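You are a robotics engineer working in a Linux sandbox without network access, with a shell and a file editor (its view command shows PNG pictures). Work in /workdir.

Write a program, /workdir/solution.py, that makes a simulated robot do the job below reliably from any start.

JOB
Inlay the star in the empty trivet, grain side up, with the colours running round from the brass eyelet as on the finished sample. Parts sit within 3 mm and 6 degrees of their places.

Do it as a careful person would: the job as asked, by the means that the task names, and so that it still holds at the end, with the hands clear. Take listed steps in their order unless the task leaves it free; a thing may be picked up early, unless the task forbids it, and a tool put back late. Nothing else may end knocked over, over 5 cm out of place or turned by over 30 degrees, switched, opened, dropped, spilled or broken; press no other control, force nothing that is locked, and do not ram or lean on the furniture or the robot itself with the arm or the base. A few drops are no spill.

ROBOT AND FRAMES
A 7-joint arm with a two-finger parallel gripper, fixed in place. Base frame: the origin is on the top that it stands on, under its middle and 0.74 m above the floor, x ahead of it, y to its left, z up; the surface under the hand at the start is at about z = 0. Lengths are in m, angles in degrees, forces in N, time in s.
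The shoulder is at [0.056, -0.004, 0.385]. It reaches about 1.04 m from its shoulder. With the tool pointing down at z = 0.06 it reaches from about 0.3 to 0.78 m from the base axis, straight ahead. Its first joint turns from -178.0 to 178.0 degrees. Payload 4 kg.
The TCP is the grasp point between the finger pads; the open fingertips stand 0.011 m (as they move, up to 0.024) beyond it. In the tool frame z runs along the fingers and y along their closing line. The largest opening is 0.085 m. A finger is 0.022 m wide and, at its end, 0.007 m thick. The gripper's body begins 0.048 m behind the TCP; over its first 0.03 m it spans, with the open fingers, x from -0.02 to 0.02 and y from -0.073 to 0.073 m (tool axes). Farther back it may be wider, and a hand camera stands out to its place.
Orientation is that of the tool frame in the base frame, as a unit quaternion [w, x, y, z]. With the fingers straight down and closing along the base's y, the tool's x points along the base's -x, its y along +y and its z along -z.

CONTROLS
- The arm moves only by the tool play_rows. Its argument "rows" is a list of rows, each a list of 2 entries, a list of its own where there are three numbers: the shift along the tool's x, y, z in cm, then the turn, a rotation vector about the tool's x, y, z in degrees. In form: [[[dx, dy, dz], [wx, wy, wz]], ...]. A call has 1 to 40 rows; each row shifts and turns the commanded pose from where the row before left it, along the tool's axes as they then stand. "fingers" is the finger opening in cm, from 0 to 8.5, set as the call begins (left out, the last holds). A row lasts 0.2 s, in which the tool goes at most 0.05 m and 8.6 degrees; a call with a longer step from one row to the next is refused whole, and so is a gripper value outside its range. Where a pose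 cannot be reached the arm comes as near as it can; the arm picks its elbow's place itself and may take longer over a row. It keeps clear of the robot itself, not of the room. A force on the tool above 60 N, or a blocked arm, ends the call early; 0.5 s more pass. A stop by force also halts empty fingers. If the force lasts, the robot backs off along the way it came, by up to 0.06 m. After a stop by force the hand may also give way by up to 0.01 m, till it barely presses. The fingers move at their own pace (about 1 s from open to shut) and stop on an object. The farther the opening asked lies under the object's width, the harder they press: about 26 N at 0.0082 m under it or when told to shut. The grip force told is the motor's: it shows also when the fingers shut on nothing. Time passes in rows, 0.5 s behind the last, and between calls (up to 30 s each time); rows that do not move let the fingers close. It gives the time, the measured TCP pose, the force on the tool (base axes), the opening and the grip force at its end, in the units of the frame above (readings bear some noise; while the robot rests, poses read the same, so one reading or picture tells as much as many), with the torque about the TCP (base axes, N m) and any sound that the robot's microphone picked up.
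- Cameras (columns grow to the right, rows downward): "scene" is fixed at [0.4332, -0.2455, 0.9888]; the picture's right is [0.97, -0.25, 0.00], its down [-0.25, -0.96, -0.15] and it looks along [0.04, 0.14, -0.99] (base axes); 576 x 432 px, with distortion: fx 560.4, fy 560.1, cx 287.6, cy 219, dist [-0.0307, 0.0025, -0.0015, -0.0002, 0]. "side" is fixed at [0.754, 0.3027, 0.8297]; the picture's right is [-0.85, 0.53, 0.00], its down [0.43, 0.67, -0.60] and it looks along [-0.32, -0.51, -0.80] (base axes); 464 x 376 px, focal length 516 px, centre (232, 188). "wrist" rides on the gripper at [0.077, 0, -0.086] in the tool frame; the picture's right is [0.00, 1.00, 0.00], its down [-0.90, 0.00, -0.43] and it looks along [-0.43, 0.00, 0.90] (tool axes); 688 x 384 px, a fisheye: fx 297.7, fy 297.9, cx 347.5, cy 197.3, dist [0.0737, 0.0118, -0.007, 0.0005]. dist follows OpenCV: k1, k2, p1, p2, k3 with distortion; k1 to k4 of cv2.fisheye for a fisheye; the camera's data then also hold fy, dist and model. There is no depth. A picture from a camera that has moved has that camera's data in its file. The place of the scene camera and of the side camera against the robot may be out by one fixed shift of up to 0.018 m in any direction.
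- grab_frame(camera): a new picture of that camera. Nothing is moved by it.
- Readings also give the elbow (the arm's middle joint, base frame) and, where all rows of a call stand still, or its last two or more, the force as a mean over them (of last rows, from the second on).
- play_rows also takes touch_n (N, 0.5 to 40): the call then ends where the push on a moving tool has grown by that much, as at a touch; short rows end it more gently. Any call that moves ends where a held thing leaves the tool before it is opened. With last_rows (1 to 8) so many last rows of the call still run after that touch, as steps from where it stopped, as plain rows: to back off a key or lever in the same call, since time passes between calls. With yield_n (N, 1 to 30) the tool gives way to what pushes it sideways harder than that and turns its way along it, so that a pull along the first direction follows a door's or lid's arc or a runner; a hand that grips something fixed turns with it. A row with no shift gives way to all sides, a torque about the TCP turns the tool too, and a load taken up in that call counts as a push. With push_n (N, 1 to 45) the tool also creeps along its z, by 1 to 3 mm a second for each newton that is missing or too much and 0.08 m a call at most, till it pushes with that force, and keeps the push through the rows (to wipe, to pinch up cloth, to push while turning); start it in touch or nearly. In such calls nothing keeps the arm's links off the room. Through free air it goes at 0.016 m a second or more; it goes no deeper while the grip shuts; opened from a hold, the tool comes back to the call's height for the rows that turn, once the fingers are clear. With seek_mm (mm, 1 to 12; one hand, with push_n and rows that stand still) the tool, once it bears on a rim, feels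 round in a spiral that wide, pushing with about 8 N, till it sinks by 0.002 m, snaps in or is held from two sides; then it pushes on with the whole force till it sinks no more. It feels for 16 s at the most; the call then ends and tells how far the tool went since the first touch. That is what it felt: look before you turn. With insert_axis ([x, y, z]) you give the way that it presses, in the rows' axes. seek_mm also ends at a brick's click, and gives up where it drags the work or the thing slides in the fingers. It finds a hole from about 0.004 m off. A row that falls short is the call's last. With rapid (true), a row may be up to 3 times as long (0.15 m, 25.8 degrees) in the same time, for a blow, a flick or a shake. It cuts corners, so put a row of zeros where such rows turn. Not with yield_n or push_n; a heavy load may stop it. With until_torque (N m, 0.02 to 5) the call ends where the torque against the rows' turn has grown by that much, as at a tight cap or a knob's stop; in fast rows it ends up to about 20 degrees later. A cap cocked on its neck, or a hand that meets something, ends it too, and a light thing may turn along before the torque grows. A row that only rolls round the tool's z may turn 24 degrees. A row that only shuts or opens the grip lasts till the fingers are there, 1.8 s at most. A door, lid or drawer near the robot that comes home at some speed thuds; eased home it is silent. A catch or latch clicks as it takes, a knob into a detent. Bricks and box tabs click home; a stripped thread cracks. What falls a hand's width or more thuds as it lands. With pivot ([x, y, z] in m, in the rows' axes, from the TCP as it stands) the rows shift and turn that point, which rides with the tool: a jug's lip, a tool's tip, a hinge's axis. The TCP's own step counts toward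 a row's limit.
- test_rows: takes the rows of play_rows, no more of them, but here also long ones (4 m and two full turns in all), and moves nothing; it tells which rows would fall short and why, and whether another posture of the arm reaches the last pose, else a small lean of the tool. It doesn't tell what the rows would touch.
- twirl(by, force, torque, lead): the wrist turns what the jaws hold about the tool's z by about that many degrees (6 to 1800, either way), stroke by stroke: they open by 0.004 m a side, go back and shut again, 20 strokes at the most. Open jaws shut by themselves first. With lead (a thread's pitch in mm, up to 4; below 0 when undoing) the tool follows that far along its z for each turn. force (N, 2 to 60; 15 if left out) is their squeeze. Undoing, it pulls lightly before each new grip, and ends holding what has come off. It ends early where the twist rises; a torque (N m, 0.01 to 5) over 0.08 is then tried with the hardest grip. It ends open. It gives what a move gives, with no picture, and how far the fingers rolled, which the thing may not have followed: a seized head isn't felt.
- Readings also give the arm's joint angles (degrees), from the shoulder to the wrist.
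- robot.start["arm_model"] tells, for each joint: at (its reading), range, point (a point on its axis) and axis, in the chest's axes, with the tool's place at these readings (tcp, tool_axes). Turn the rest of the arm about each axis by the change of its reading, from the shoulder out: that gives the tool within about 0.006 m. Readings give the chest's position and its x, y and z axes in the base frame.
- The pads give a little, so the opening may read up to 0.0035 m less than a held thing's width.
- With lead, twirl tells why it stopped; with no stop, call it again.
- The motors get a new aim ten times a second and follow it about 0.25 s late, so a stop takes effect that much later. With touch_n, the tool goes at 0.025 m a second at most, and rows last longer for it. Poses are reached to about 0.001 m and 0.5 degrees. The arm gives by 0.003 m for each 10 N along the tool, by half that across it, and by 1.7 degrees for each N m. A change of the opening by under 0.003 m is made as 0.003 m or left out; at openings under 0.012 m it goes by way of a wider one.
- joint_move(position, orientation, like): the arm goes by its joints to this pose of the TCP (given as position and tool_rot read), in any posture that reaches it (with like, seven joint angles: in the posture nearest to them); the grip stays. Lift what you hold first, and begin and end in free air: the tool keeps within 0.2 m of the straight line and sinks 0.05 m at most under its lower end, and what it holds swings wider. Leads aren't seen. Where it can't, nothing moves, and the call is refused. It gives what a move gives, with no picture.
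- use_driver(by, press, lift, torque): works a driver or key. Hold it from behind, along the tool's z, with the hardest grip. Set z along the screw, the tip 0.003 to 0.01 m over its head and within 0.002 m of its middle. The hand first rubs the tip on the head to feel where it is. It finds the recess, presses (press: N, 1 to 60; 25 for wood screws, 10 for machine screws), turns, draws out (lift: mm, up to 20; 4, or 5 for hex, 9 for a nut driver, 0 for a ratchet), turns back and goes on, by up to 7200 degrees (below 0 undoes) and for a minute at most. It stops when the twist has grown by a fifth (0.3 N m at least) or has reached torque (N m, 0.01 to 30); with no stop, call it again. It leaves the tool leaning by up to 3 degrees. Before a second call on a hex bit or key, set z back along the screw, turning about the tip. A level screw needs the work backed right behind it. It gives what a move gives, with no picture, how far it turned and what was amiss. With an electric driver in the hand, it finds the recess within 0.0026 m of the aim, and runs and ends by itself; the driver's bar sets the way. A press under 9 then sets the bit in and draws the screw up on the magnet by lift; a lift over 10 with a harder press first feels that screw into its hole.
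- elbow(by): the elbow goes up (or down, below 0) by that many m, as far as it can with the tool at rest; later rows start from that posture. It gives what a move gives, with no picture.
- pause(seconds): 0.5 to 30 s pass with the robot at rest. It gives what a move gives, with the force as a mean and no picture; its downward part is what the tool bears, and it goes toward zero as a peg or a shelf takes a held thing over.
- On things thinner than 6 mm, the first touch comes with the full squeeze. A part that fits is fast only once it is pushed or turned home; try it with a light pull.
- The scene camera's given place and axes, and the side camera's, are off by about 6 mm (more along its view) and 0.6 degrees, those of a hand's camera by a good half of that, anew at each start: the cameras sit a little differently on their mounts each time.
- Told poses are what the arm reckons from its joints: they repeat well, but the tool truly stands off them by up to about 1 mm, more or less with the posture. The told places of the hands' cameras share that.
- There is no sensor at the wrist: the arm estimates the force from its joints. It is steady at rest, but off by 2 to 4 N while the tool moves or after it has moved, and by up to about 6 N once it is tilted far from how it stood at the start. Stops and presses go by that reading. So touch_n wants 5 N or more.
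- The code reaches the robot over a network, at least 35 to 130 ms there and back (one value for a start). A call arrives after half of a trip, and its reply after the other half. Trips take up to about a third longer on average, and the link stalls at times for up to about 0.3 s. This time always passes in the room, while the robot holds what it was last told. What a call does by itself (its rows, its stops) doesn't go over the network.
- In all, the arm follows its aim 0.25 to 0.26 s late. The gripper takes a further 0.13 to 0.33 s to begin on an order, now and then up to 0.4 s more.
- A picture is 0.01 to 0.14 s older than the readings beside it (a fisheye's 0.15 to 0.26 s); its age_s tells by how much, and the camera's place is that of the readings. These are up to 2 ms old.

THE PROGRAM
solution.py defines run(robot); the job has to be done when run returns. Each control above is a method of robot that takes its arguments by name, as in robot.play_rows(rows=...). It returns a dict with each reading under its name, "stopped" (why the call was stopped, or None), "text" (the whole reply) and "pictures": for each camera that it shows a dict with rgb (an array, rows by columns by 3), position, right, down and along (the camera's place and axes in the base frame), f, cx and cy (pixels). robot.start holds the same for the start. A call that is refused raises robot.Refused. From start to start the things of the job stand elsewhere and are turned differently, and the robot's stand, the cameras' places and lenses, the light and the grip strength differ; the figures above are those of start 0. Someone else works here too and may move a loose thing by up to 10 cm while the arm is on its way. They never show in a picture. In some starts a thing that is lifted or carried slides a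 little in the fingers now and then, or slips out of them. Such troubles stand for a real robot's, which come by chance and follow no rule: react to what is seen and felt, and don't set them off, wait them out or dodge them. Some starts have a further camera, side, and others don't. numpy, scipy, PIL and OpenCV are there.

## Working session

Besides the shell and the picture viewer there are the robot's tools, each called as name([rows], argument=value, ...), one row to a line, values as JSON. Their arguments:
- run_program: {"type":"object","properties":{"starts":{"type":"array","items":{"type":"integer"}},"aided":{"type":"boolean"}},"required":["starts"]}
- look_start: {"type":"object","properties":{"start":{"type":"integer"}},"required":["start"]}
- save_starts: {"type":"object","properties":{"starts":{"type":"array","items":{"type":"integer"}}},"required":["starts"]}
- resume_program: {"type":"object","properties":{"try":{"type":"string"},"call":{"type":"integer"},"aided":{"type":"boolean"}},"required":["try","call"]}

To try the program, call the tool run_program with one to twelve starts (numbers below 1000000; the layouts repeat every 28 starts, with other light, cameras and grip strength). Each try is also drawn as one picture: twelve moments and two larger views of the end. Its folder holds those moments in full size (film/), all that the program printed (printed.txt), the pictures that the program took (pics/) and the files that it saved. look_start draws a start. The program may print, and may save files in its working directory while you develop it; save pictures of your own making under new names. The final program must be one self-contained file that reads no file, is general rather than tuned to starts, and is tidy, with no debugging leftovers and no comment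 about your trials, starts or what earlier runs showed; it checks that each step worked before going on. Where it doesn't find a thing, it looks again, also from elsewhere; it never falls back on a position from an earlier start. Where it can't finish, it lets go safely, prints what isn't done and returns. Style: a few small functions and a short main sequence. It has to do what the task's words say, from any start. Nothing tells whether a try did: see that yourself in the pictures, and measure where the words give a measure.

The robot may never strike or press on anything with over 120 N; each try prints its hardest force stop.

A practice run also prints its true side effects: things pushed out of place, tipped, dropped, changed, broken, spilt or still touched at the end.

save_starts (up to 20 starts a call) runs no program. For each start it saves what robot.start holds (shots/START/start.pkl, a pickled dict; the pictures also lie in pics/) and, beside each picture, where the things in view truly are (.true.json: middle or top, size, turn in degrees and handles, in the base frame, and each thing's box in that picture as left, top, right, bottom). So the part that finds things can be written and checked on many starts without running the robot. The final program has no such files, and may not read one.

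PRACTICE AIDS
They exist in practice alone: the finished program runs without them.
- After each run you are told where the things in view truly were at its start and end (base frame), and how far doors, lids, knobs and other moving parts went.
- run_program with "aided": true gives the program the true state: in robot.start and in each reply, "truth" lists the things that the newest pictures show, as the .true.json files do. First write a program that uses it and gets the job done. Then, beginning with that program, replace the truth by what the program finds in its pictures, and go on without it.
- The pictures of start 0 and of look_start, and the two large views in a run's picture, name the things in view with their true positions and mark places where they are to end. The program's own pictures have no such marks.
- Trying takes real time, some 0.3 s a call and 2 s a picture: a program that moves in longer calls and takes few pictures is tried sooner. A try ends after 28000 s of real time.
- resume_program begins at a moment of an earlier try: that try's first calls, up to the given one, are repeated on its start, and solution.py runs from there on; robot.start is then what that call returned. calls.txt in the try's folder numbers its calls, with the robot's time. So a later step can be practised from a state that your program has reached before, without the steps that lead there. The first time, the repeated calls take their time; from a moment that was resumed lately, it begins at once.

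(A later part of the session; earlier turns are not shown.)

```bash
cd /workdir && wc -l dev/*.py solution.py && cat dev/vision.py
```

```text
   714 dev/act.py
   329 dev/act_old.py
   489 dev/act_v2.py
   636 dev/act_v3.py
    13 dev/an1.py
    10 dev/an10.py
    16 dev/an11.py
    11 dev/an12.py
    18 dev/an13.py
    19 dev/an2.py
    11 dev/an3.py
    20 dev/an4.py
    22 dev/an5.py
    30 dev/an6.py
    15 dev/an7.py
    14 dev/an8.py
    30 dev/an9.py
    68 dev/ba.py
    30 dev/base.py
     8 dev/calls.py
    38 dev/col.py
     4 dev/crop.py
    35 dev/debug.py
    35 dev/drop.py
    58 dev/ev.py
    53 dev/exp1.py
    25 dev/geo.py
    17 dev/lg.py
    12 dev/logm.py
    24 dev/mc1.py
    11 dev/mont.py
    24 dev/ov.py
    21 dev/prof.py
    17 dev/rep.py
    15 dev/rv.py
    23 dev/stats.py
    33 dev/summ.py
    17 dev/t_find.py
    12 dev/t_find2.py
    28 dev/t_find3.py
     5 dev/variants.py
   317 dev/vision.py
   260 dev/vision_old.py
   291 dev/vision_v2.py
   306 dev/vision_v3.py
  1101 solution.py
  5285 total
"""Inlays the eight leather diamonds in the empty trivet, in the colour order of the sample."""
from collections import Counter, namedtuple
from contextlib import suppress
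from itertools import chain

import cv2
import numpy as np
from scipy.ndimage import gaussian_filter1d, map_coordinates
from scipy.optimize import least_squares
from scipy.spatial.transform import Rotation

# Lengths are in m and angles in degrees. A pose is [x, y, z, turn, tilt about x, tilt about y]
# of the middle of a thing's top face.
THICKNESS = 0.006       # of a diamond, and the depth of the recess
WIDTH = 0.033           # of a diamond, between parallel sides
POINT_WIDTH = 0.034     # of a point of the recess
TRIVET_RADIUS = 0.112
EYELET_RADIUS = 0.079   # from the trivet's middle to the eyelet
TRIVET_TOP = 0.018
SIN, COS = np.sin(np.pi / 8), np.cos(np.pi / 8)
SLOT_RADIUS = POINT_WIDTH / 2 / SIN     # from the trivet's middle to a diamond's
ROOMIEST_RADIUS = SLOT_RADIUS - 0.0008  # as far from the walls as from neighbours seated against theirs

DYES = ('red', 'green', 'blue')
COLOURS = (*DYES, 'cream')
HUES = {'red': (0.86, -0.07), 'green': (-0.43, 0.24), 'blue': (-0.25, -0.45), 'cream': (0.02, 0.10),
        'leather': (0.31, 0.41), 'wood': (0.15, 0.22), 'grey': (-0.03, -0.03)}  # log R/G, log G/B
CONTRASTS = {'red': (1, -1, 0), 'green': (-1, 1, 0), 'blue': (-1, 0, 1), 'cream': (0, 0.5, 0.5),
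             'leather': (1, 0, -1)}  # RGB weights under which a thing outshines what borders on it

Piece = namedtuple('Piece', 'colour pose score')
Grip = namedtuple('Grip', 'colour skew offset')     # skew: the hand's yaw against the diamond's long axis


class Trouble(Exception):
    """A step did not work."""


# ---------------------------------------------------------------- geometry

def heading(angle):
    """Level unit vectors at these angles."""
    a = np.radians(angle)
    return np.stack([np.cos(a), np.sin(a), np.zeros_like(a)], -1)


def wrap(angle, period=360):
    return (angle + period / 2) % period - period / 2


def flat_pose(position, turn):
    return np.r_[position, turn, 0.0, 0.0]


def axes_of(pose):
    return Rotation.from_euler('ZXY', pose[3:], degrees=True).as_matrix()


def placed(pose, points):
    return pose[:3] + points @ axes_of(pose).T


def levelled(pose, turn=0):
    return flat_pose(pose[:3], pose[3] + turn)


def apart(a, b):
    return np.linalg.norm(a[:2] - b[:2])


def slot_pose(trivet, slot, radius=SLOT_RADIUS):
    """Where a diamond lies in the star; slots count anticlockwise from the eyelet."""
    angle = 22.5 + 45 * slot
    return flat_pose(placed(trivet, radius * heading(angle)), trivet[3] + angle)


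# Outlines run with their own leather on the left.
DIAMOND = heading(90.0 * np.arange(4)) * WIDTH / 2 / np.array([[SIN], [COS]] * 2)
STAR = heading(-22.5 * np.arange(16)) * POINT_WIDTH / np.array([[np.sqrt(0.5)], [SIN]] * 8)
OCTAGON = heading(22.5 + 45.0 * np.arange(8)) * TRIVET_RADIUS


def along_sides(outline, count=7):
    """Points on each side of an outline, with the side's direction and its normal off the leather."""
    sides = np.roll(outline, -1, 0) - outline
    points = outline[:, None] + sides[:, None] * np.linspace(0.16, 0.84, count)[:, None]
    tangents = np.repeat(sides / np.linalg.norm(sides, axis=1, keepdims=True), count, 0)
    return points.reshape(-1, 3), tangents, np.cross(tangents, [0, 0, 1])


STAR_SIDES = along_sides(STAR)
LATTICE = np.stack(np.meshgrid(*[np.linspace(-1, 1, 15)] * 2), -1).reshape(-1, 2)
FACE = LATTICE @ [DIAMOND[0] + DIAMOND[1], DIAMOND[0] - DIAMOND[1]] / 2     # points all over a diamond


# ---------------------------------------------------------------- pictures

def tone(rgb):
    """Log R/G, log G/B and log G."""
    r, g, b = np.moveaxis(np.log(np.maximum(rgb, 0).astype(np.float32) + 8), -1, 0)
    return np.stack([r - g, g - b, g], -1)


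def hue_name(tones):
    """The nearest hue's name; glare may leave a dyed leather half as deep, and cream a bright grey."""
    hues = np.r_[list(HUES.values()), 0.5 * np.array([HUES[colour] for colour in DYES])]
    names = np.array([*HUES, *DYES])[np.linalg.norm(tones[..., None, :2] - hues, axis=-1).argmin(-1)]
    return np.where((names == 'grey') & (tones[..., 2] > 0.15), 'cream', names)


class View:
    """A picture with its camera; mount corrects the camera's place, grey its colour cast."""

    def __init__(self, picture, mount=np.zeros(6), grey=None):
        self.picture = picture
        self.rgb = picture['rgb']
        told = np.array([picture['right'], picture['down'], picture['along']])
        self.position = picture['position'] + mount[:3] @ told
        self.axes = Rotation.from_rotvec(mount[3:], degrees=True).as_matrix().T @ told
        self.grey = np.median(tone(self.rgb[self.rgb.max(-1) > 50]), 0) if grey is None else grey

    def pixels(self, points):
        camera = self.picture
        x, y, z = np.moveaxis((points - self.position) @ self.axes.T, -1, 0)
        k = camera.get('dist', np.zeros(5))
        if camera.get('model') == 'fisheye':
            radius = np.hypot(x, y) + 1e-12
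            angle = np.arctan2(radius, z)
            scale = angle * np.polyval([*k[::-1], 1], np.minimum(angle, 1.5) ** 2) / radius
            x, y = x * scale, y * scale
        else:
            x, y = x / np.maximum(z, 1e-3), y / np.maximum(z, 1e-3)
            r2 = np.minimum(x * x + y * y, 1)
            scale = np.polyval([k[4], k[1], k[0], 1], r2)
            x, y = (x * scale + 2 * k[2] * x * y + k[3] * (r2 + 2 * x * x),
                    y * scale + 2 * k[3] * x * y + k[2] * (r2 + 2 * y * y))
        return np.stack([camera['f'] * x + camera['cx'], camera.get('fy', camera['f']) * y + camera['cy']], -1)

    def colours(self, points):
        """RGB at these points; black outside the picture."""
        u, v = np.moveaxis(self.pixels(points), -1, 0)
        return np.stack([map_coordinates(self.rgb[..., c], [v, u], np.float32, order=1) for c in range(3)], -1)

    def balanced(self, rgb):
        """Tones without the colour cast; what burns out to white counts as cream."""
        tones = tone(rgb) - self.grey
        tones[(rgb[..., 1] > 245) & (rgb[..., 2] > 220), :2] = HUES['cream']
        return tones

    def tones(self, points):
        return self.balanced(self.colours(points))


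# ---------------------------------------------------------------- finding things

CELL = 0.002


def grid(centre, half):
    """A level square of points round a centre, rows along y."""
    steps = np.arange(-round(half / CELL), round(half / CELL) + 1) * CELL
    x, y = np.meshgrid(steps, steps)
    return centre[:3] + np.stack([x, y, np.zeros_like(x)], -1)


def drawn(outline, turn, half):
    """The outline, turned and filled, on a grid."""
    middle = round(half / CELL)
    image = np.zeros((2 * middle + 1,) * 2, np.uint8)
    corners = placed(flat_pose([0, 0, 0], turn), outline)[:, :2] / CELL + middle
    cv2.fillPoly(image, [np.int32(np.round(corners * 16))], 1, shift=4)
    return image.astype(np.float32)


def peaks(scores, least, size):
    """Indices of the scores on a grid that are the highest in a square of this size round them."""
    square = np.ones((round(size / CELL) | 1,) * 2, np.uint8)
    return np.argwhere((scores > least) & (scores == cv2.dilate(scores, square)))


def find_edges(view, samples, pose, hue, reach):
    """The first clear edge across each sample point, from the leather out: its pixel, its normal, and if it is seen."""
    points, tangents, normals = samples
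    across = np.linspace(-1.6 * reach, 1.6 * reach, 49)
    strips = (points[:, None, None] + normals[:, None, None] * across[:, None, None]
              + tangents[:, None, None] * np.linspace(-0.002, 0.002, 7)[:, None])
    profiles = view.colours(placed(pose, strips)).mean(2)
    signal = profiles @ CONTRASTS[hue]
    fall = -gaussian_filter1d(signal, 2.5, order=1, mode='nearest')
    steep = fall[:, 8:-8] >= 0.4 * fall[:, 8:-8].max(1, keepdims=True)
    peak = (steep & (fall[:, 8:-8] >= fall[:, 9:-7])).argmax(1) + 8
    rows = np.arange(len(peak))
    before, top, after = (fall[rows, peak + i] for i in (-1, 0, 1))
    shift = np.clip((after - before) / np.maximum(4 * top - 2 * (before + after), 1e-6), -1, 1)
    found = points + normals * np.interp(peak + shift, np.arange(49), across)[:, None]
    seen = ((hue_name(view.balanced(profiles[:, :7].mean(1))) == hue) & (profiles.max(2).min(1) > 5)
            & (signal[rows, peak - 8] - signal[rows, peak + 8] > 10) & (top >= np.maximum(before, after)))
    pixels = view.pixels(placed(pose, found))
    ahead = view.pixels(placed(pose, found + 0.001 * tangents)) - pixels
    return pixels, ahead[:, ::-1] * [1, -1] / (np.linalg.norm(ahead, axis=1, keepdims=True) + 1e-9), seen


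def misfit(view, samples, pose, edges):
    """Distances in pixels between an outline and the edges found for it."""
    pixels, normals, seen = edges
    return ((view.pixels(placed(pose, samples[0])) - pixels) * normals).sum(1) * seen


def fit(view, samples, pose, hue, leeway, reaches):
    """Fits an outline to a picture; leeway is how far each part of the pose is expected to be off.

    Gives the pose and which sample points agree with it."""
    leeway, change = np.array(leeway), np.zeros(6)
    for reach in reaches:
        edges = find_edges(view, samples, pose + leeway * change, hue, reach)
        change = least_squares(
            lambda c: np.r_[misfit(view, samples, pose + leeway * c, edges), 0.2 * c],
            change, loss='soft_l1' if reach > 0.003 else 'cauchy', f_scale=0.4).x
    pose = pose + leeway * change
    return pose, edges[2] & (np.abs(misfit(view, samples, pose, edges)) < 0.8)


def find_stars(view, centre, half):
    """Rough poses, up to an eighth of a turn, of the trivets in a square round the centre."""
    points = grid(np.r_[centre[:2], TRIVET_TOP], half)
    names = hue_name(cv2.blur(view.tones(points), (3, 3)))
    leather, filling = np.float32(names == 'leather'), np.float32(np.isin(names, ('wood', *COLOURS)))
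    turns, scores = range(0, 45, 5), []
    for turn in turns:
        star, rim = drawn(STAR, turn, 0.13), drawn(OCTAGON, turn, 0.13)
        frame = (rim - star) / (rim - star).sum() - star / star.sum() - 0.5 * (1 - rim) / (1 - rim).sum()
        scores.append(np.minimum(cv2.filter2D(leather, -1, frame, borderType=cv2.BORDER_CONSTANT),
                                 1.5 * cv2.filter2D(filling, -1, star / star.sum())))
    best, turn = np.max(scores, 0), np.argmax(scores, 0)
    return [flat_pose(points[i, j], turns[turn[i, j]]) for i, j in peaks(best, 0.4, 0.2)]


def fit_star(view, pose, reaches=(0.004, 0.002)):
    """The star's exact pose, or None unless sides of several directions agree with it."""
    pose, agree = fit(view, STAR_SIDES, pose, 'leather', [0.005, 0.005, 0.005, 3, 0, 0], reaches)
    directions = np.round(np.degrees(np.arctan2(*STAR_SIDES[1].T[:2])) / 45).astype(int) % 4
    note('   star', pose[:4] * [1000, 1000, 1000, 1], np.bincount(directions, agree))
    return pose if (np.bincount(directions, agree) >= 6).sum() >= 3 else None


def turned_to_eyelet(view, pose):
    """The star's pose with its x axis pointing at the eyelet, or None where no eyelet shows."""
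    ring = heading(22.5 * np.arange(16))
    places = EYELET_RADIUS * heading(45.0 * np.arange(8))[:, None]
    hole = view.tones(placed(pose, places + 0.002 * ring))[..., 2].mean(1)
    around = view.tones(placed(pose, places + 0.012 * ring))
    darkness = (np.median(around[..., 2], 1) - hole) * ((hue_name(around) == 'leather').mean(1) > 0.7)
    second, first = np.sort(darkness)[-2:]
    if first < 0.2 or first < 2 * second:
        return None
    return pose + [0, 0, 0, 45 * darkness.argmax(), 0, 0]


def sight_stars(view, centre, half):
    """Exact poses of the trivets whose star and eyelet show clearly."""
    poses = (fit_star(view, pose, (0.006, 0.004, 0.002)) for pose in find_stars(view, centre, half))
    poses = (turned_to_eyelet(view, pose) for pose in poses if pose is not None)
    return [pose for pose in poses if pose is not None]


def colour_at(view, pose):
    """The name of the hue that fills a diamond's outline from end to end, or None where it is mixed."""
    names = hue_name(view.tones(placed(pose, 0.75 * FACE)))
    name, count = Counter(names).most_common(1)[0]
    ends = names[np.abs(FACE[:, 0]) > 0.028]
    return str(name) if count > 0.65 * len(names) and (ends == name).mean() > 0.55 else None


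def woody(view, points):
    """Which points show wood or undyed leather."""
    return np.isin(hue_name(view.tones(points)), ('wood', 'leather'))


def read_star(view, pose):
    return tuple(colour_at(view, slot_pose(pose, slot)) for slot in range(8))


def side_kernels(turn):
    """For each side of a diamond, a filter that compares a band inside it with a band outside."""
    x = grid(np.zeros(3), 0.05) @ axes_of(flat_pose([0, 0, 0], turn))
    for point, tangent, normal in zip(*(a[1::3] for a in along_sides(DIAMOND, 3))):
        out = (x - point) @ normal
        band = (np.abs((x - point) @ tangent - 0.4 * out * np.sign(point @ tangent)) < 0.016) * (np.abs(out) < 0.007)
        inside, outside = band * (out < -0.001), band * (out > 0.001)
        yield np.float32(inside / inside.sum() - outside / outside.sum())


def find_diamonds(view, centre, half):
    """All diamonds that show in a square round the centre, the clearest first."""
    points = grid(centre, half)
    tones = view.tones(points)
    likeness = -np.linalg.norm(tones[..., None, :2] - np.float32([HUES[c] for c in COLOURS]), axis=-1)
    likeness[..., 3] = np.maximum(likeness[..., 3], -0.2) + 0.7 * np.maximum(tones[..., 2], -0.2)
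    turns = range(0, 180, 6)
    scores = np.array([np.min([cv2.filter2D(likeness, -1, k) for k in side_kernels(turn)], 0) for turn in turns])
    best = scores.max(0)
    pieces = [Piece(COLOURS[c], flat_pose(points[i, j], turns[scores[:, i, j, c].argmax()]), best[i, j, c])
              for i, j, c in peaks(best, 0.12, 0.03)]
    return sorted((p for p in pieces if colour_at(view, p.pose) == p.colour), key=lambda p: -p.score)


def fit_diamond(view, colour, pose, leeway, reaches=(0.005, 0.003, 0.002), outline=DIAMOND, wall=0.002):
    """The pose of a diamond's top, or None; a side that faces the camera shows this much of its wall.

    A wide search may catch on a shadow's edge, so a narrow one is tried too."""
    points, tangents, normals = along_sides(outline, 9)
    to_camera = (view.position - placed(pose, points)) @ axes_of(pose)
    points[:, 2] -= wall * ((to_camera * normals).sum(1) > 0.1 * to_camera[:, 2])
    fits = [fit(view, (points, tangents, normals), pose, colour, leeway, r) for r in (reaches, (0.0025, 0.002))]
    pose, agree = max(fits, key=lambda result: result[1].sum())
    note('   fit', colour, pose * [1000, 1000, 1000, 1, 1, 1], agree.reshape(4, -1).sum(1))
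    return pose if (agree.reshape(4, -1).sum(1) >= 3).sum() >= 3 else None
```

```bash
cd /workdir && cat dev/act.py
```

```text
# ---------------------------------------------------------------- the arm

CLEAR_Z = 0.33          # fingertips above everything on the table
SURVEY_Z = 0.25
INSPECT_Z = 0.10
CARRY_Z = 0.032
NEAREST = 0.28          # the hand works no nearer to the robot's base
GRIP_DEPTH = 0.0042     # how far the fingertips reach down a diamond's sides
WIDE, OPEN, GRIP, SHUT = 8.5, 4.0, 2.5, 0   # finger openings in cm
SHUT_EXTRA = 0.0007     # shut fingers reach this much farther than those on a diamond
PAD_HALF = 0.011
FINGERS_HALF = np.array([PAD_HALF, 0.027, 0])  # half the size of the open fingers' footprint
SKEWS = (-22.5, 22.5)   # the hand's yaw against a diamond's long axis, for its two pairs of sides
LEVEL, NO_SHIFT = np.zeros(2), np.zeros(3)
STILL = [[0, 0, 0], [0, 0, 0]]


def tool_axes(yaw, lean):
    """Fingers down with the camera behind them as seen along yaw; lean swings them to the camera's side."""
    return Rotation.from_euler('ZY', [yaw, 180 + lean], degrees=True).as_matrix()


def tilted(tilt):
    return Rotation.from_rotvec([*tilt, 0], degrees=True).as_matrix()


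class Arm:
    """Moves the fingertips: x and y of their middle, z of their lowest corner.

    The hand has a yaw, a lean to reach far, and a tilt about x and y to suit a sloping diamond."""

    def __init__(self, robot):
        self.robot, self.reading = robot, robot.start
        self.finger = 0.0234    # from the TCP to the fingertips, opened to a diamond's width
        self.mount, self.grey = np.zeros(6), None
        self.tilt, self.gripped_at = LEVEL, None
        model = robot.start['arm_model']
        joints = np.array(model['point']) + robot.start['chest position']
        self.shoulder = np.r_[joints[0, :2], joints[1, 2]]
        self.span = np.linalg.norm(joints[[3, 5]] - joints[[1, 3]], axis=1).sum() - 0.02
        self.hand = np.linalg.norm(np.subtract(model['tcp'], model['point'][5])) + self.finger
        self.take_measured_pose()

    def bearing(self, point):
        return np.degrees(np.arctan2(point[1] - self.shoulder[1], point[0] - self.shoulder[0]))

    def within_range(self, yaw, point):
        """That yaw, in the full turn that the last joint covers at this point."""
        return self.bearing(point) + (yaw - self.bearing(point)) % 360

    def lean_to_reach(self, point, yaw):
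        """The least lean with which the fingertips reach the point, or None."""
        for lean in range(21):
            if np.linalg.norm(point[:3] - self.hand * tool_axes(yaw, lean)[:, 2] - self.shoulder) < self.span:
                return lean
        return None

    def take_measured_pose(self):
        w, x, y, z = self.reading['tool_rot']
        self.tcp, self.axes = np.array(self.reading['position']), Rotation.from_quat([x, y, z, w]).as_matrix()
        rough = self.bearing(self.tcp) + 180 + self.reading['joint angles'][6]
        axes = tilted(self.tilt).T @ self.axes
        self.yaw = rough + wrap(np.degrees(np.arctan2(-axes[0, 1], axes[1, 1])) - rough)
        self.lean = np.degrees(np.arcsin(axes[2, 0]))
        self.tilt = Rotation.from_matrix(self.axes @ tool_axes(self.yaw, self.lean).T).as_rotvec(degrees=True)[:2]

    @property
    def tip(self):
        return self.tcp + self.finger * self.axes[:, 2] - [0, 0, PAD_HALF * abs(np.sin(np.radians(self.lean)))]

    def over(self, pose, height):
        """Where the fingertips are when their pads stand this high over a diamond's middle."""
        return pose[:3] + tilted(self.tilt) @ ([0, 0, height] - 0.0003 * self.lean * heading(self.yaw))

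    def rows_to(self, tip, yaw=None, lean=None, tilt=None, step=0.03):
        """Rows for a straight line to there, which becomes the commanded pose."""
        start = self.tip, self.yaw, self.lean, self.tilt
        end = np.hstack([old if new is None else new for old, new in zip(start, (tip[:3], yaw, lean, tilt))])
        way = np.abs(end - np.hstack(start))
        count = int(max(np.linalg.norm(way[:3]) / step, np.hypot(way[3], way[4:].sum()) / 8)) + 1
        rows = []
        for state in np.linspace(np.hstack(start), end, count + 1)[1:]:
            tcp, axes = self.tcp, self.axes
            self.yaw, self.lean, self.tilt = state[3], state[4], state[5:]
            self.axes = tilted(self.tilt) @ tool_axes(self.yaw, self.lean)
            self.tcp = tcp + state[:3] - self.tip
            rows.append([((self.tcp - tcp) @ axes * 100).tolist(),
                         Rotation.from_matrix(axes.T @ self.axes).as_rotvec(degrees=True).tolist()])
        return rows

    def play(self, rows, **options):
        for first in range(0, len(rows), 40):
            try:
                self.reading = self.robot.play_rows(rows=rows[first:first + 40], **options)
                stopped = self.reading['stopped']
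            except self.robot.Refused as refusal:
                stopped = f'a move was refused: {refusal}'
            if stopped:
                self.reading = self.robot.pause(seconds=0.5)
                self.take_measured_pose()
                raise Trouble(stopped)

    def settle(self, rows, **options):
        """Plays rows that end in free air and waits for the hand to stand still."""
        self.play(rows + [STILL] * 4, **options)
        note('   err', (self.reading['position'] - self.tcp) * 1000, 'j', self.reading['joint angles'][2::2]) if np.linalg.norm(self.reading['position'] - self.tcp) > 0.0012 else None
        self.tcp = np.array(self.reading['position'])

    def move(self, tip, yaw=None, lean=None, tilt=None, step=0.03, **options):
        self.settle(self.rows_to(tip, yaw, lean, tilt, step), **options)

    def travel(self, tip, yaw=None, lean=0, **options):
        """Goes there level with the higher of the two places."""
        level = max(self.tip[2], tip[2])
        self.settle(self.rows_to([*self.tip[:2], level], step=0.02) + [STILL]
                    + self.rows_to([*tip[:2], level], yaw, lean, LEVEL) + self.rows_to(tip), **options)

    def rise(self, z):
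        if self.tip[2] < z:
            self.play(self.rows_to([*self.tip[:2], z], step=0.015))

    def sink(self, tip):
        """Goes slowly down to there; tells how far above it something held the hand up."""
        self.play(self.rows_to(tip, step=0.002) + [STILL] * 4)
        return self.reading['position'][2] - self.tcp[2]

    def touch(self, lowest):
        """Goes down until the hand bears on something; tells whether it did."""
        try:
            self.play(self.rows_to([*self.tip[:2], lowest], step=0.0012), touch_n=6)
        except Trouble:
            return True
        return False

    def press_on(self, spot, yaw=None, tilt=LEVEL):
        """Sets the shut fingers lightly on what lies at this spot and gives its height."""
        self.rise(spot[2] + 0.01)
        self.move(spot[:3] + [0, 0, 0.01], yaw, tilt=tilt, step=0.015, fingers=SHUT)
        if not self.touch(spot[2] - 0.012):
            raise Trouble('nothing was felt under the fingertips')
        held_up = self.sink(self.tip - [0, 0, 0.0022])
        return self.tip[2] + held_up - SHUT_EXTRA

    def fingers(self, opening):
        if opening == GRIP:
            self.gripped_at = self.tip, self.yaw, self.lean
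        self.play([STILL] * 2, fingers=opening)
        if opening != GRIP:
            self.gripped_at = None

    def holding(self):
        return self.gripped_at is not None and self.reading['finger_gap'] > WIDTH - 0.004

    def look(self):
        return View(self.robot.grab_frame(camera='wrist')['pictures']['wrist'], self.mount, self.grey)


# ---------------------------------------------------------------- looking round

class Bench:
    """What is known about the work."""

    def __init__(self):
        self.trivet = self.sample = self.order = self.woodwork = None
        self.loose, self.inlaid, self.tries = [], set(), Counter()
        self.slot = 0           # the one being filled
        self.misses = 0         # failed grips in a row

    def missing(self):
        return [slot for slot in range(8) if slot not in self.inlaid]

    def next_slot(self):
        """The slot to fill next, first one whose diamond has gone astray; None if none is left to try."""
        slots = [slot for slot in self.missing() if self.tries[slot] < 20]
        return min(slots, key=lambda slot: (not self.tries[slot], self.tries[slot]), default=None)

    def is_inlaid(self, piece):
        places = [slot_pose(self.trivet, slot) for slot in self.inlaid if self.order[slot] == piece.colour]
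        return any(apart(piece.pose, p) < 0.025 and abs(wrap(piece.pose[3] - p[3], 180)) < 15 for p in places)

    def raised(self, points):
        """Which points lie over the trivet's rim or over an inlaid diamond."""
        x, y, _ = np.moveaxis((points - self.trivet[:3]) @ axes_of(self.trivet), -1, 0)
        slot, angle = np.divmod(np.degrees(np.arctan2(y, x)) % 360, 45)
        radius, angle = np.hypot(x, y), np.radians(np.minimum(angle, 45 - angle))
        bare = (radius * np.sin(np.pi / 4 - angle) < POINT_WIDTH) & np.isin(slot, self.missing())
        return (radius * np.cos(angle) < TRIVET_RADIUS * COS) & ~bare


def views_from_above(arm, place, height, count):
    """Wrist pictures from over a place, with the hand turned through half a turn."""
    yaws = arm.bearing(place) + np.linspace(90, 270, count)
    views = []
    for yaw in yaws[::1 if arm.yaw < yaws.mean() else -1]:
        arm.travel([*place[:2], height], yaw, fingers=WIDE)
        views.append(arm.look())
    return views


def look_round(arm, centre):
    """Yields all cameras' pictures with the hand over the centre and then, if asked for more, elsewhere."""
    stations = [(0.48 * heading(bearing), CLEAR_Z) for bearing in (-35, 0, 35)]
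    for place, height in stations if centre is None else [(centre, SURVEY_Z)] + stations:
        yield views_from_above(arm, place, height, 2) + [
            View(arm.robot.grab_frame(camera=name)['pictures'][name])
            for name in arm.robot.start['pictures'] if name != 'wrist']


def empty_trivet(views):
    """The rough pose of the trivet whose star is bare, or None."""
    for view in views:
        for pose in find_stars(view, 0.45 * heading(0), 0.65):
            if not set(read_star(view, pose)) & set(DYES) and fit_star(view, pose, (0.006, 0.004)) is not None:
                return pose
    return None


def first_found(results, what):
    for result in results:
        if result is not None:
            return result
    raise Trouble(f'{what} was not found')


def calibrate(arm, rough):
    """Finds the wrist camera's true place on the hand from views of the trivet; gives the trivet's pose."""
    arm.mount, arm.grey = np.zeros(6), None
    views = views_from_above(arm, rough, SURVEY_Z, 2)
    arm.grey = views[0].grey
    views += views_from_above(arm, rough, 0.07, 3)
    sightings = [(view, pose) for view in views for pose in sight_stars(view, rough, 0.16) if apart(pose, rough) < 0.06]
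    if len(sightings) < 4:
        raise Trouble('the trivet and its eyelet were not seen clearly')
    trivet = flat_pose([*sightings[-1][1][:2], TRIVET_TOP], sightings[-1][1][3])
    edges = [find_edges(view, STAR_SIDES, pose, 'leather', 0.002) for view, pose in sightings]
    mount_leeway, pose_leeway = np.repeat([0.004, 0.3], 3), np.array([0.02, 0.02, 0, 3, 0, 0])

    def misfits(change):
        return [misfit(View(view.picture, mount_leeway * change[:6], arm.grey), STAR_SIDES,
                       trivet + pose_leeway * change[6:], found) for (view, _), found in zip(sightings, edges)]

    change = least_squares(lambda c: np.concatenate([3 * c] + misfits(c)), np.zeros(12), loss='soft_l1').x
    note('mount', mount_leeway[:3] * change[:3] * 1000, mount_leeway[3:] * change[3:6], 'res', np.array([np.percentile(np.abs(m), 70) for m in misfits(change)]), 'grey', arm.grey)
    if max(np.percentile(np.abs(gaps), 70) for gaps in misfits(change)) > 2:
        raise Trouble('the views of the trivet disagree')
    arm.mount = mount_leeway * change[:6]
    return trivet + pose_leeway * change[6:]


def measure_fingers(arm, trivet):
    """Touches the trivet's rim to learn how far the fingertips reach."""
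    spot = placed(trivet, 0.075 * heading(180))
    arm.travel([*spot[:2], CARRY_Z], arm.within_range(trivet[3] + 180, spot))
    height = arm.press_on(spot)
    arm.move([*spot[:2], height + 0.006])
    rim = fit_star(arm.look(), trivet)
    if rim is None or abs(height - rim[2]) > 0.004:
        raise Trouble('the trivet was not felt where it was seen')
    arm.finger += height - rim[2]
    note('finger', height, rim[2], arm.finger)


def read_sample(views, bench, readings):
    """The sample's colours from its eyelet round, once two pictures agree on them; else None."""
    for view in views:
        for pose in sight_stars(view, bench.trivet, 0.55):
            order = read_star(view, pose)
            note('  sample', pose[:4], order)
            if apart(pose, bench.trivet) > TRIVET_RADIUS and set(order) <= set(COLOURS):
                bench.sample = pose
                readings[order] += 1
                if readings[order] == 2:
                    return order
    return None


def set_up(arm, bench):
    """Finds the trivet, calibrates the hand on it and reads the sample."""
    arm.rise(CLEAR_Z)
    rough = empty_trivet(View(picture) for picture in arm.robot.start['pictures'].values()) if not bench.tries else None
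    bench.tries['set up'] += 1
    if rough is None:
        rough = first_found(map(empty_trivet, look_round(arm, None)), 'the empty trivet')
    bench.trivet = calibrate(arm, rough)
    note('trivet', bench.trivet)
    measure_fingers(arm, bench.trivet)
    readings = Counter()
    bench.order = first_found((read_sample(views, bench, readings) for views in look_round(arm, bench.trivet)),
                              "the sample's colour order")


def moved_trivet(views, bench):
    """The pose of the star nearest to where the trivet was, or None."""
    poses = [pose for view in views for pose in sight_stars(view, bench.trivet, 0.3)
             if apart(pose, bench.trivet) < 0.13 and apart(pose, bench.sample) > 0.05]
    return flat_pose([*poses[0][:2], TRIVET_TOP], poses[0][3]) if poses else None


def note_loose(views, bench):
    """Adds what these pictures show of diamonds that belong to neither star, summing their scores."""
    for view in views:
        samples = [bench.sample] + [pose for pose in find_stars(view, bench.sample, 0.25)
                                    if apart(pose, bench.trivet) > TRIVET_RADIUS]
        for seen in find_diamonds(view, bench.trivet[:3], 0.45):
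            if (bench.is_inlaid(seen) or np.linalg.norm(seen.pose[:2]) < NEAREST
                    or any(apart(seen.pose, pose) < 0.09 for pose in samples)):
                continue
            for i, known in enumerate(bench.loose):
                if known.colour == seen.colour and apart(known.pose, seen.pose) < 0.03:
                    bench.loose[i] = known._replace(score=known.score + seen.score)
< truncated lines 313-401 >
...es_of(pose)[:, 2])[:2])
    return tilt if np.linalg.norm(tilt) > 7 else LEVEL


def on_rim(bench, pose):
    """Whether a diamond lies on the rim or on inlaid diamonds, wholly or in part."""
    face = placed(pose, FACE)
    return (bench.raised(face) & (face[:, 2] > TRIVET_TOP + 0.0035)).any()


def in_recess(bench, pose):
    return apart(pose, bench.trivet) < 0.07 and not on_rim(bench, pose)


def on_ground(bench, pose):
    """Whether a diamond lies flat in the recess or on the table."""
    return in_recess(bench, pose) or pose[2] < THICKNESS + 0.0015


def obstacles(bench, pose):
    """A function that tells which points are taken by something higher than the ground under this diamond."""
    if in_recess(bench, pose):
        return bench.raised
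    across = heading(pose[3] + 90 + np.array(SKEWS)).T
    return lambda points: bench.woodwork(points) & (np.abs((points - pose[:3]) @ across).max(-1) > WIDTH / 2 + 0.002)


def cramped(taken, pose, skew, shifts, margin):
    """Whether the open fingers, with a margin, meet an obstacle after each shift of a diamond."""
    footprint = placed(levelled(pose, skew), LATTICE @ np.diag(FINGERS_HALF + margin)[:2])
    return taken(footprint + shifts[..., None, :]).any(-1)


def support(bench, pose, shifts):
    """How far within its footing on the rim a diamond's middle lies after each shift."""
    face = placed(levelled(pose), FACE)
    reach = (face - pose[:3]) @ heading(22.5 * np.arange(16)).T
    return np.where(bench.raised(face + shifts[..., None, :])[..., None], reach, -0.05).max(-2).min(-1)


def lies_ready(bench, pose, skew):
    """False where a diamond teeters on the rim, leans on the woodwork or leaves the fingers no room."""
    if on_rim(bench, pose):
        return support(bench, pose, NO_SHIFT) > 0.003
    if on_ground(bench, pose):
        return not cramped(obstacles(bench, pose), pose, skew, NO_SHIFT, 0.001)
    return pose[2] > (0.017 if tilt_of(pose).any() else 0.0123)


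def way_onto_rim(bench, pose, wish):
    """A spot where the rim bears a diamond, and a short shift that lays it wholly on the rim."""
    shifts = heading(10.0 * np.arange(36))[:, None] * np.arange(0, 0.06, 0.002)[:, None]
    face = placed(pose, FACE)
    footing = face[bench.raised(face)]
    spot = footing[np.linalg.norm(footing - footing.mean(0), axis=1).argmin()]
    cost = 20 * np.maximum(0.012 - support(bench, pose, shifts), 0) + np.linalg.norm(shifts - wish, axis=-1)
    cost[np.cumsum(~bench.raised(spot + shifts), 1) > 0] = np.inf
    return spot, shifts.reshape(-1, 3)[cost.argmin()]


def want_of_room(bench, pose, wish):
    """For each of the SHIFTS, how cramped the fingers then are and how far it leads from the wish and the trivet."""
    taken = obstacles(bench, pose)
    crowding = np.min([sum(weight * cramped(taken, pose, skew, SHIFTS, margin)
                           for margin, weight in ((0.002, 1), (0.005, 0.15), (0.008, 0.08), (0.012, 0.04)))
                       for skew in SKEWS], 0)
    astray = np.maximum(np.linalg.norm(pose[:3] + SHIFTS - bench.trivet[:3], axis=-1) - 0.23, 0)
    return crowding + 20 * astray + np.linalg.norm(SHIFTS - wish, axis=-1)


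def way_to_room(bench, pose, wish):
    """A shift along the ground, clear of obstacles, after which the fingers have room."""
    overlap = obstacles(bench, pose)(placed(pose, 0.97 * FACE) + SHIFTS[..., None, :]).mean(-1)
    cost = want_of_room(bench, pose, wish) + 5 * overlap + 0.09 * overlap.cumsum(1)
    cost[np.cumsum(overlap > overlap[0, 0] + 0.08, 1) > 0] = np.inf
    note('  way', overlap[0, 0], cost.min())
    return SHIFTS.reshape(-1, 3)[cost.argmin()]


def lane_to_room(bench, pose, wish):
    """A spot behind a diamond and a push from there towards room, clear of obstacles and squarely on its rear end."""
    ahead, aside = heading(BEARINGS)[:, None], heading(BEARINGS + 90)[:, None]
    offsets = np.linspace(-0.024, 0.024, 17)[:, None, None]
    lanes = pose[:3] + offsets[..., None] * aside + ahead * 0.003 * np.arange(-25, SHIFTS.shape[1] - 10)[:, None]
    blocked, narrow = (np.any([bench.woodwork(lanes + side * half * aside) for side in (-1, 0, 1)], 0).cumsum(-1)[..., 15:] > 0
                       for half in (0.008, 0.012))
    cos, sin, _ = heading(wrap(pose[3] - BEARINGS, 180)).T[..., None]
    glancing = np.maximum(np.abs(offsets + DIAMOND[0, 0] * sin * cos ** 2) - 0.003, 0)
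    cost = want_of_room(bench, pose, wish) + 80 * glancing + 0.4 * narrow + 100 * blocked
    offset, bearing, length = np.unravel_index(cost[..., 15:].argmin(), cost[..., 15:].shape)
    note('  lane', cost[..., 15:].min(), offsets.ravel()[offset] * 1000, BEARINGS[bearing], length * 3 + 45, glancing[offset, bearing, 0] * 1000)
    if blocked[offset, bearing, length + 15]:
        raise Trouble('there is no way to push the diamond clear')
    return lanes[offset, bearing, 5], lanes[offset, bearing, length + 27] - lanes[offset, bearing, 5]


def drag(arm, spot, shift):
    """Slides a diamond under the fingertips."""
    note('  SLIDE drag at', spot * 1000, 'by', shift * 1000)
    arm.press_on(spot)
    arm.play(arm.rows_to(arm.tip + shift, step=0.003) + [STILL], push_n=6)
    arm.take_measured_pose()


def push(arm, spot, shift):
    """Runs the shut fingers along the table, narrow side first."""
    note('  SLIDE push at', spot * 1000, 'by', shift * 1000)
    middle = arm.bearing(spot) + 180
    arm.travel([*spot[:2], CARRY_Z], middle + wrap(np.degrees(np.arctan2(shift[1], shift[0])) - middle, 180), fingers=SHUT)
    if arm.touch(0.003):
        raise Trouble('something lies behind the diamond')
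    arm.play(arm.rows_to(arm.tip + shift, step=0.003) + [STILL], touch_n=12)


def slide(arm, bench, pose):
    """Brings a diamond to where it can be gripped; the more often it was missed, the farther."""
    wish = 0.002 * bench.misses * heading(135.0 * bench.misses)
    if on_rim(bench, pose):
        drag(arm, *way_onto_rim(bench, pose, wish))
    elif on_ground(bench, pose):
        drag(arm, pose[:3], way_to_room(bench, pose, wish))
    else:
        push(arm, *lane_to_room(bench, pose, wish))


# ---------------------------------------------------------------- handling the diamonds

def choose_grip(arm, bench, pose):
    """The hand's yaw, lean and skew on a diamond: in reach, off the wrist's stops, the camera facing the work.

    After a miss the other pair of sides is taken."""
    place, options = slot_pose(bench.trivet, bench.slot), []
    for skew in SKEWS:
        laying = arm.within_range(place[3] + skew, place)
        for half_turn in (0, 180):
            yaw = arm.within_range(pose[3] + skew + half_turn, pose)
            lean = arm.lean_to_reach(pose[:3] + [0, 0, 0.05], yaw)
            if lean is not None:
                at_stops = sum(max(0, 40 - abs(wrap(y - arm.bearing(p)))) for y, p in ((yaw, pose), (laying, place)))
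                outward = max(0, heading(yaw)[:2] @ (place[:2] - pose[:2]))
                cost = 10 * lean + at_stops + 400 * outward + abs(yaw - laying) / 10
                options.append((cost + 300 * (not lies_ready(bench, pose, skew)), yaw, lean, skew))
    if not options:
        raise Trouble('a diamond lies out of reach')
    best = min(options)
    return min(options, key=lambda option: option[0] + 100 * (bench.misses % 2 and option[3] == best[3]))[1:]


def sight_diamond(view, bench, piece):
    """The pose of the diamond that was expected there."""
    for near in find_diamonds(view, piece.pose[:3], 0.1):
        if near.colour == piece.colour and apart(near.pose, piece.pose) < 0.06 and not bench.is_inlaid(near):
            pose = fit_diamond(view, piece.colour, near.pose, [0.004, 0.004, 0.004, 4, 3, 3])
            if pose is not None:
                return pose
    raise Trouble(f'the {piece.colour} diamond is not where it was seen')


def approach(arm, bench, piece):
    """Brings the open fingers just over a diamond; gives its pose, by sight and touch, and the hand's skew."""
    pose = piece.pose
    for _ in range(2):
        yaw, lean, skew = choose_grip(arm, bench, pose)
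        note('pick', piece.colour, pose[:3], 'yaw', yaw, 'lean', lean, 'skew', skew)
        above = pose[:3] + [0, 0, 0.055]
        arm.travel([*(slot_pose(bench.trivet, bench.slot)[:2] + above[:2]) / 2, above[2]], yaw, lean, fingers=OPEN)
        arm.move(above)
        pose = sight_diamond(arm.look(), bench, piece._replace(pose=pose))
        turn = wrap(pose[3] + skew - yaw, 180)
        if abs(turn) < 20 and (lies_ready(bench, pose, skew) or not lies_ready(bench, pose, -skew)):
            break
    pose[2] = arm.press_on(pose, yaw + turn, LEVEL if on_rim(bench, pose) else tilt_of(pose))
    arm.rise(pose[2] + 0.006)
    arm.move(arm.over(pose, 0.006), fingers=OPEN)
    close = fit_diamond(arm.look(), piece.colour, pose, [0.003, 0.003, 0, 3, 3, 3])
    return pose if close is None else close, skew


def close_on(arm, pose):
    """Takes a diamond by the upper part of two parallel sides; tells whether the fingers hold it."""
    held_up = arm.sink(arm.over(pose, -GRIP_DEPTH - 0.0001 * arm.lean))
    if held_up < 0.0015:
        arm.fingers(GRIP)
    note('  top', pose[2], 'tilt', pose[4:], 'held up', held_up * 1000, 'gap', arm.reading['finger_gap'], arm.reading['finger_force'], 'j', arm.reading['joint angles'][2::2])
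    if not arm.holding():
        note('  MISSED')
        arm.fingers(OPEN)
        arm.rise(CARRY_Z)
    return arm.holding()


def pick(arm, bench, piece):
    """Grips a diamond; one that lies badly, or that both pairs of sides fail on, is slid to a better place instead."""
    pose, skew = approach(arm, bench, piece)
    ready = lies_ready(bench, pose, skew) or bench.misses % 10 > 7
    if ready and close_on(arm, pose):
        bench.misses = 0
        return Grip(piece.colour, skew, (pose[:3] - arm.reading['position']) @ arm.axes * [1, 0, 1])
    bench.misses += 1 if ready else 2 - bench.misses % 2
    if bench.misses % 2 == 0:
        slide(arm, bench, pose)
    raise Trouble(f'the {piece.colour} diamond could not be gripped where it lay')


def held_pose(arm, view, grip):
    """The pose of the diamond in the fingers, turned with the hand; the grip squashes it a little."""
    narrower = arm.reading['finger_gap'] / (WIDTH + 0.0005)
    outline = DIAMOND @ axes_of(flat_pose([0, 0, 0], grip.skew)) * [narrower ** -0.5, narrower, 1]
    expected = flat_pose(arm.tcp + arm.axes @ grip.offset, arm.yaw)
    pose = fit_diamond(view, grip.colour, expected, [0.004, 0.001, 0, 2, 0, 6], (0.007, 0.004, 0.002), outline)
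    if pose is None or not arm.holding():
        raise Trouble('the diamond slipped in the fingers')
    note('  inhand', (pose - expected)[:3] @ arm.axes * 1000, (pose - expected)[3:])
    return pose


def carry(arm, place, grip):
    """Takes the held diamond low over its place and turns it there."""
    arm.rise(max(CARRY_Z, arm.tip[2] + 0.015))
    swing = arm.bearing(place) - arm.bearing(arm.tip)
    arm.settle(arm.rows_to([*place[:2], arm.tip[2]], arm.yaw + swing, tilt=LEVEL)
               + arm.rows_to(arm.tip, arm.within_range(place[3] + grip.skew, place)))


def line_up(arm, trivet, slot, grip):
    """Brings the held diamond by sight to just over its place; gives the star's pose and the shift still wanted."""
    for slack in (1, 1, 1, 1.5, 2, 3):
        view = arm.look()
        held, star = held_pose(arm, view, grip), fit_star(view, trivet)
        if star is None:
            raise Trouble('the trivet is not where it was seen')
        error = slot_pose(star, slot, ROOMIEST_RADIUS) + [0, 0, THICKNESS + 0.003, grip.skew, 0, 0] - held
        turn, pitch = wrap(error[3]), error[5] * (abs(error[5]) > 3.5 * slack)
        note('  error', error[:3] * 1000, turn, error[5])
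        if max(np.linalg.norm(error[:2]) / 0.0007, abs(error[2]) / 0.002, abs(turn) / 0.7) < slack and not pitch:
            return star, error[:2]
        arm.move(arm.tip + error[:3], arm.yaw + turn, arm.lean + pitch, step=0.01)
        if arm.reading['ft_force'][2] > 10:
            raise Trouble("something lies in the diamond's way")
    raise Trouble('the diamond could not be lined up with its place')


def insert(arm, trivet, slot, grip):
    """Lowers the held diamond into the recess and lets it go; gives its place."""
    star, shift = line_up(arm, trivet, slot, grip)
    held_up = arm.sink([*arm.tip[:2] + shift, star[2] + 0.0004])
    note('  down', held_up * 1000, arm.reading['ft_force'])
    if held_up > 0.0035:
        raise Trouble("something lies in the diamond's place")
    arm.fingers(OPEN)
    return slot_pose(star, slot)


def next_diamond(arm, bench):
    """A loose diamond for the slot being filled; it is looked for anew unless this is the first try."""
    colour = bench.order[bench.slot]
    piece = None if bench.tries[bench.slot] else loose_diamond([], bench, colour)
    if piece is None:
        surveys = look_round(arm, bench.trivet)
        first = next(surveys)
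        bench.loose, bench.woodwork = [], map_woodwork(first[:2], bench.trivet)
        piece = first_found((loose_diamond(views, bench, colour) for views in chain([first], surveys)),
                            f'a loose {colour} diamond')
    bench.loose = [other for other in bench.loose if other is not piece]
    return piece


def inlay(arm, bench):
    """Fetches a diamond of the right colour and lays it in the slot being filled."""
    try:
        piece = next_diamond(arm, bench)
        note('SLOT', bench.slot, 'try', bench.tries[bench.slot], 't', arm.reading['time_s'])
        grip = pick(arm, bench, piece)
        carry(arm, slot_pose(bench.trivet, bench.slot), grip)
        place = insert(arm, bench.trivet, bench.slot, grip)
        seat(arm, bench, bench.slot, place, place)
    finally:
        bench.tries[bench.slot] += 1


def let_go(arm):
    """Lays a diamond that is still held back where it was taken, and lifts the empty hand."""
    if arm.holding():
        tip, yaw, lean = arm.gripped_at
        with suppress(Trouble):
            arm.travel([*tip[:2], max(CARRY_Z, tip[2] + 0.015)], yaw, lean)
            arm.touch(tip[2] - 0.001)
    with suppress(Trouble):
        if arm.gripped_at is not None:
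            arm.fingers(OPEN)
        arm.rise(INSPECT_Z)


def run(robot):
    arm, bench = Arm(robot), Bench()
    for _ in range(80):
        try:
            if bench.order is None:
                set_up(arm, bench)
            inspect(arm, bench)
            bench.slot = bench.next_slot()
            if bench.slot is None:
                break
            inlay(arm, bench)
        except Trouble as trouble:
            print('Trouble:', trouble)
            let_go(arm)
    with suppress(Trouble):
        arm.rise(SURVEY_Z)
    if bench.missing():
        print('Not done: no diamond is inlaid in these places, counted from the eyelet:', bench.missing())
    else:
        print('The star is inlaid.')
    note('time', arm.reading['time_s'])
```

```bash
cd /workdir && cat dev/drop.py dev/debug.py dev/build.sh; ls runs | tail -8
```

```text
_carry, _dropped, _rng = carry, Counter(), []


def carry(arm, place, grip):
    if not _rng:
        _rng.append(np.random.default_rng(int(abs(place[0]) * 1e7)))
    if any(abs(wrap(place[3] - k)) < 10 for k in _dropped):
        return _carry(arm, place, grip)
    _dropped[place[3]] = 1
    rng = _rng[0]
    centre = place[:3] - SLOT_RADIUS * heading(place[3])
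    arm.rise(max(CARRY_Z, arm.tip[2] + 0.015))
    start, yaw0 = arm.tip, arm.yaw
    swing = arm.bearing(place) - arm.bearing(start)
    end = np.r_[place[:2], start[2]]
    fs = np.linspace(0, 1, 200)
    mode = rng.choice(MODES)
    normal = heading(place[3] - 22.5 - 45 * (len(_dropped) - 1) + np.array([0, 90.]))
    box = np.abs((start + (end - start) * fs[:, None] - centre) @ normal.T).max(1)
    f = {'channel': fs[np.abs(box - rng.uniform(0.115, 0.165)).argmin()], 'any': rng.uniform(0.05, 1), 'turn': 1, 'trivet': rng.choice(fs[box < .1])}[mode]
    yaw = yaw0 + f * swing
    if mode == 'turn':
        yaw += rng.uniform() * (arm.within_range(place[3] + grip.skew, place) - yaw)
    arm.move(start + f * (end - start), yaw, tilt=LEVEL)
    try:
        arm.fingers(6.0)
    finally:
        arm.gripped_at = None
        note('DROP', mode, f)
    raise Trouble('test drop')


MODES = ['channel']


def print(*a):
    with open('notes.txt', 'a') as f:
        f.write(' '.join(map(str, a)) + '\n')


def note(*a):
    print(*[np.round(np.float64(x), 4 if np.abs(np.ravel(x)[:3]).max() < 1 else 2).tolist() if isinstance(x, (np.ndarray, float, np.floating)) else x for x in a])


_run = run


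def run(robot):
    import pickle
    log = []
    wrist = [0]

    class Proxy:
        start, Refused = robot.start, robot.Refused

        def __getattr__(self, name):
            def call(**kw):
                r = getattr(robot, name)(**kw)
                log.append((name, kw, dict(r)))
                if kw.get('camera') == 'wrist':
                    print('    pic', wrist[0], 'call', len(log))
                    wrist[0] += 1
                return r
            return call
    try:
        _run(Proxy())
    finally:
        pickle.dump((dict(robot.start), log), open('log.pkl', 'wb'))
cd /workdir; cat dev/vision.py dev/act.py $1 dev/debug.py > solution.py
python3 -c "import solution"
016_start20
017_start2
017_start21
017_start4
018_start2
018_start22
018_start26
018_start4
```

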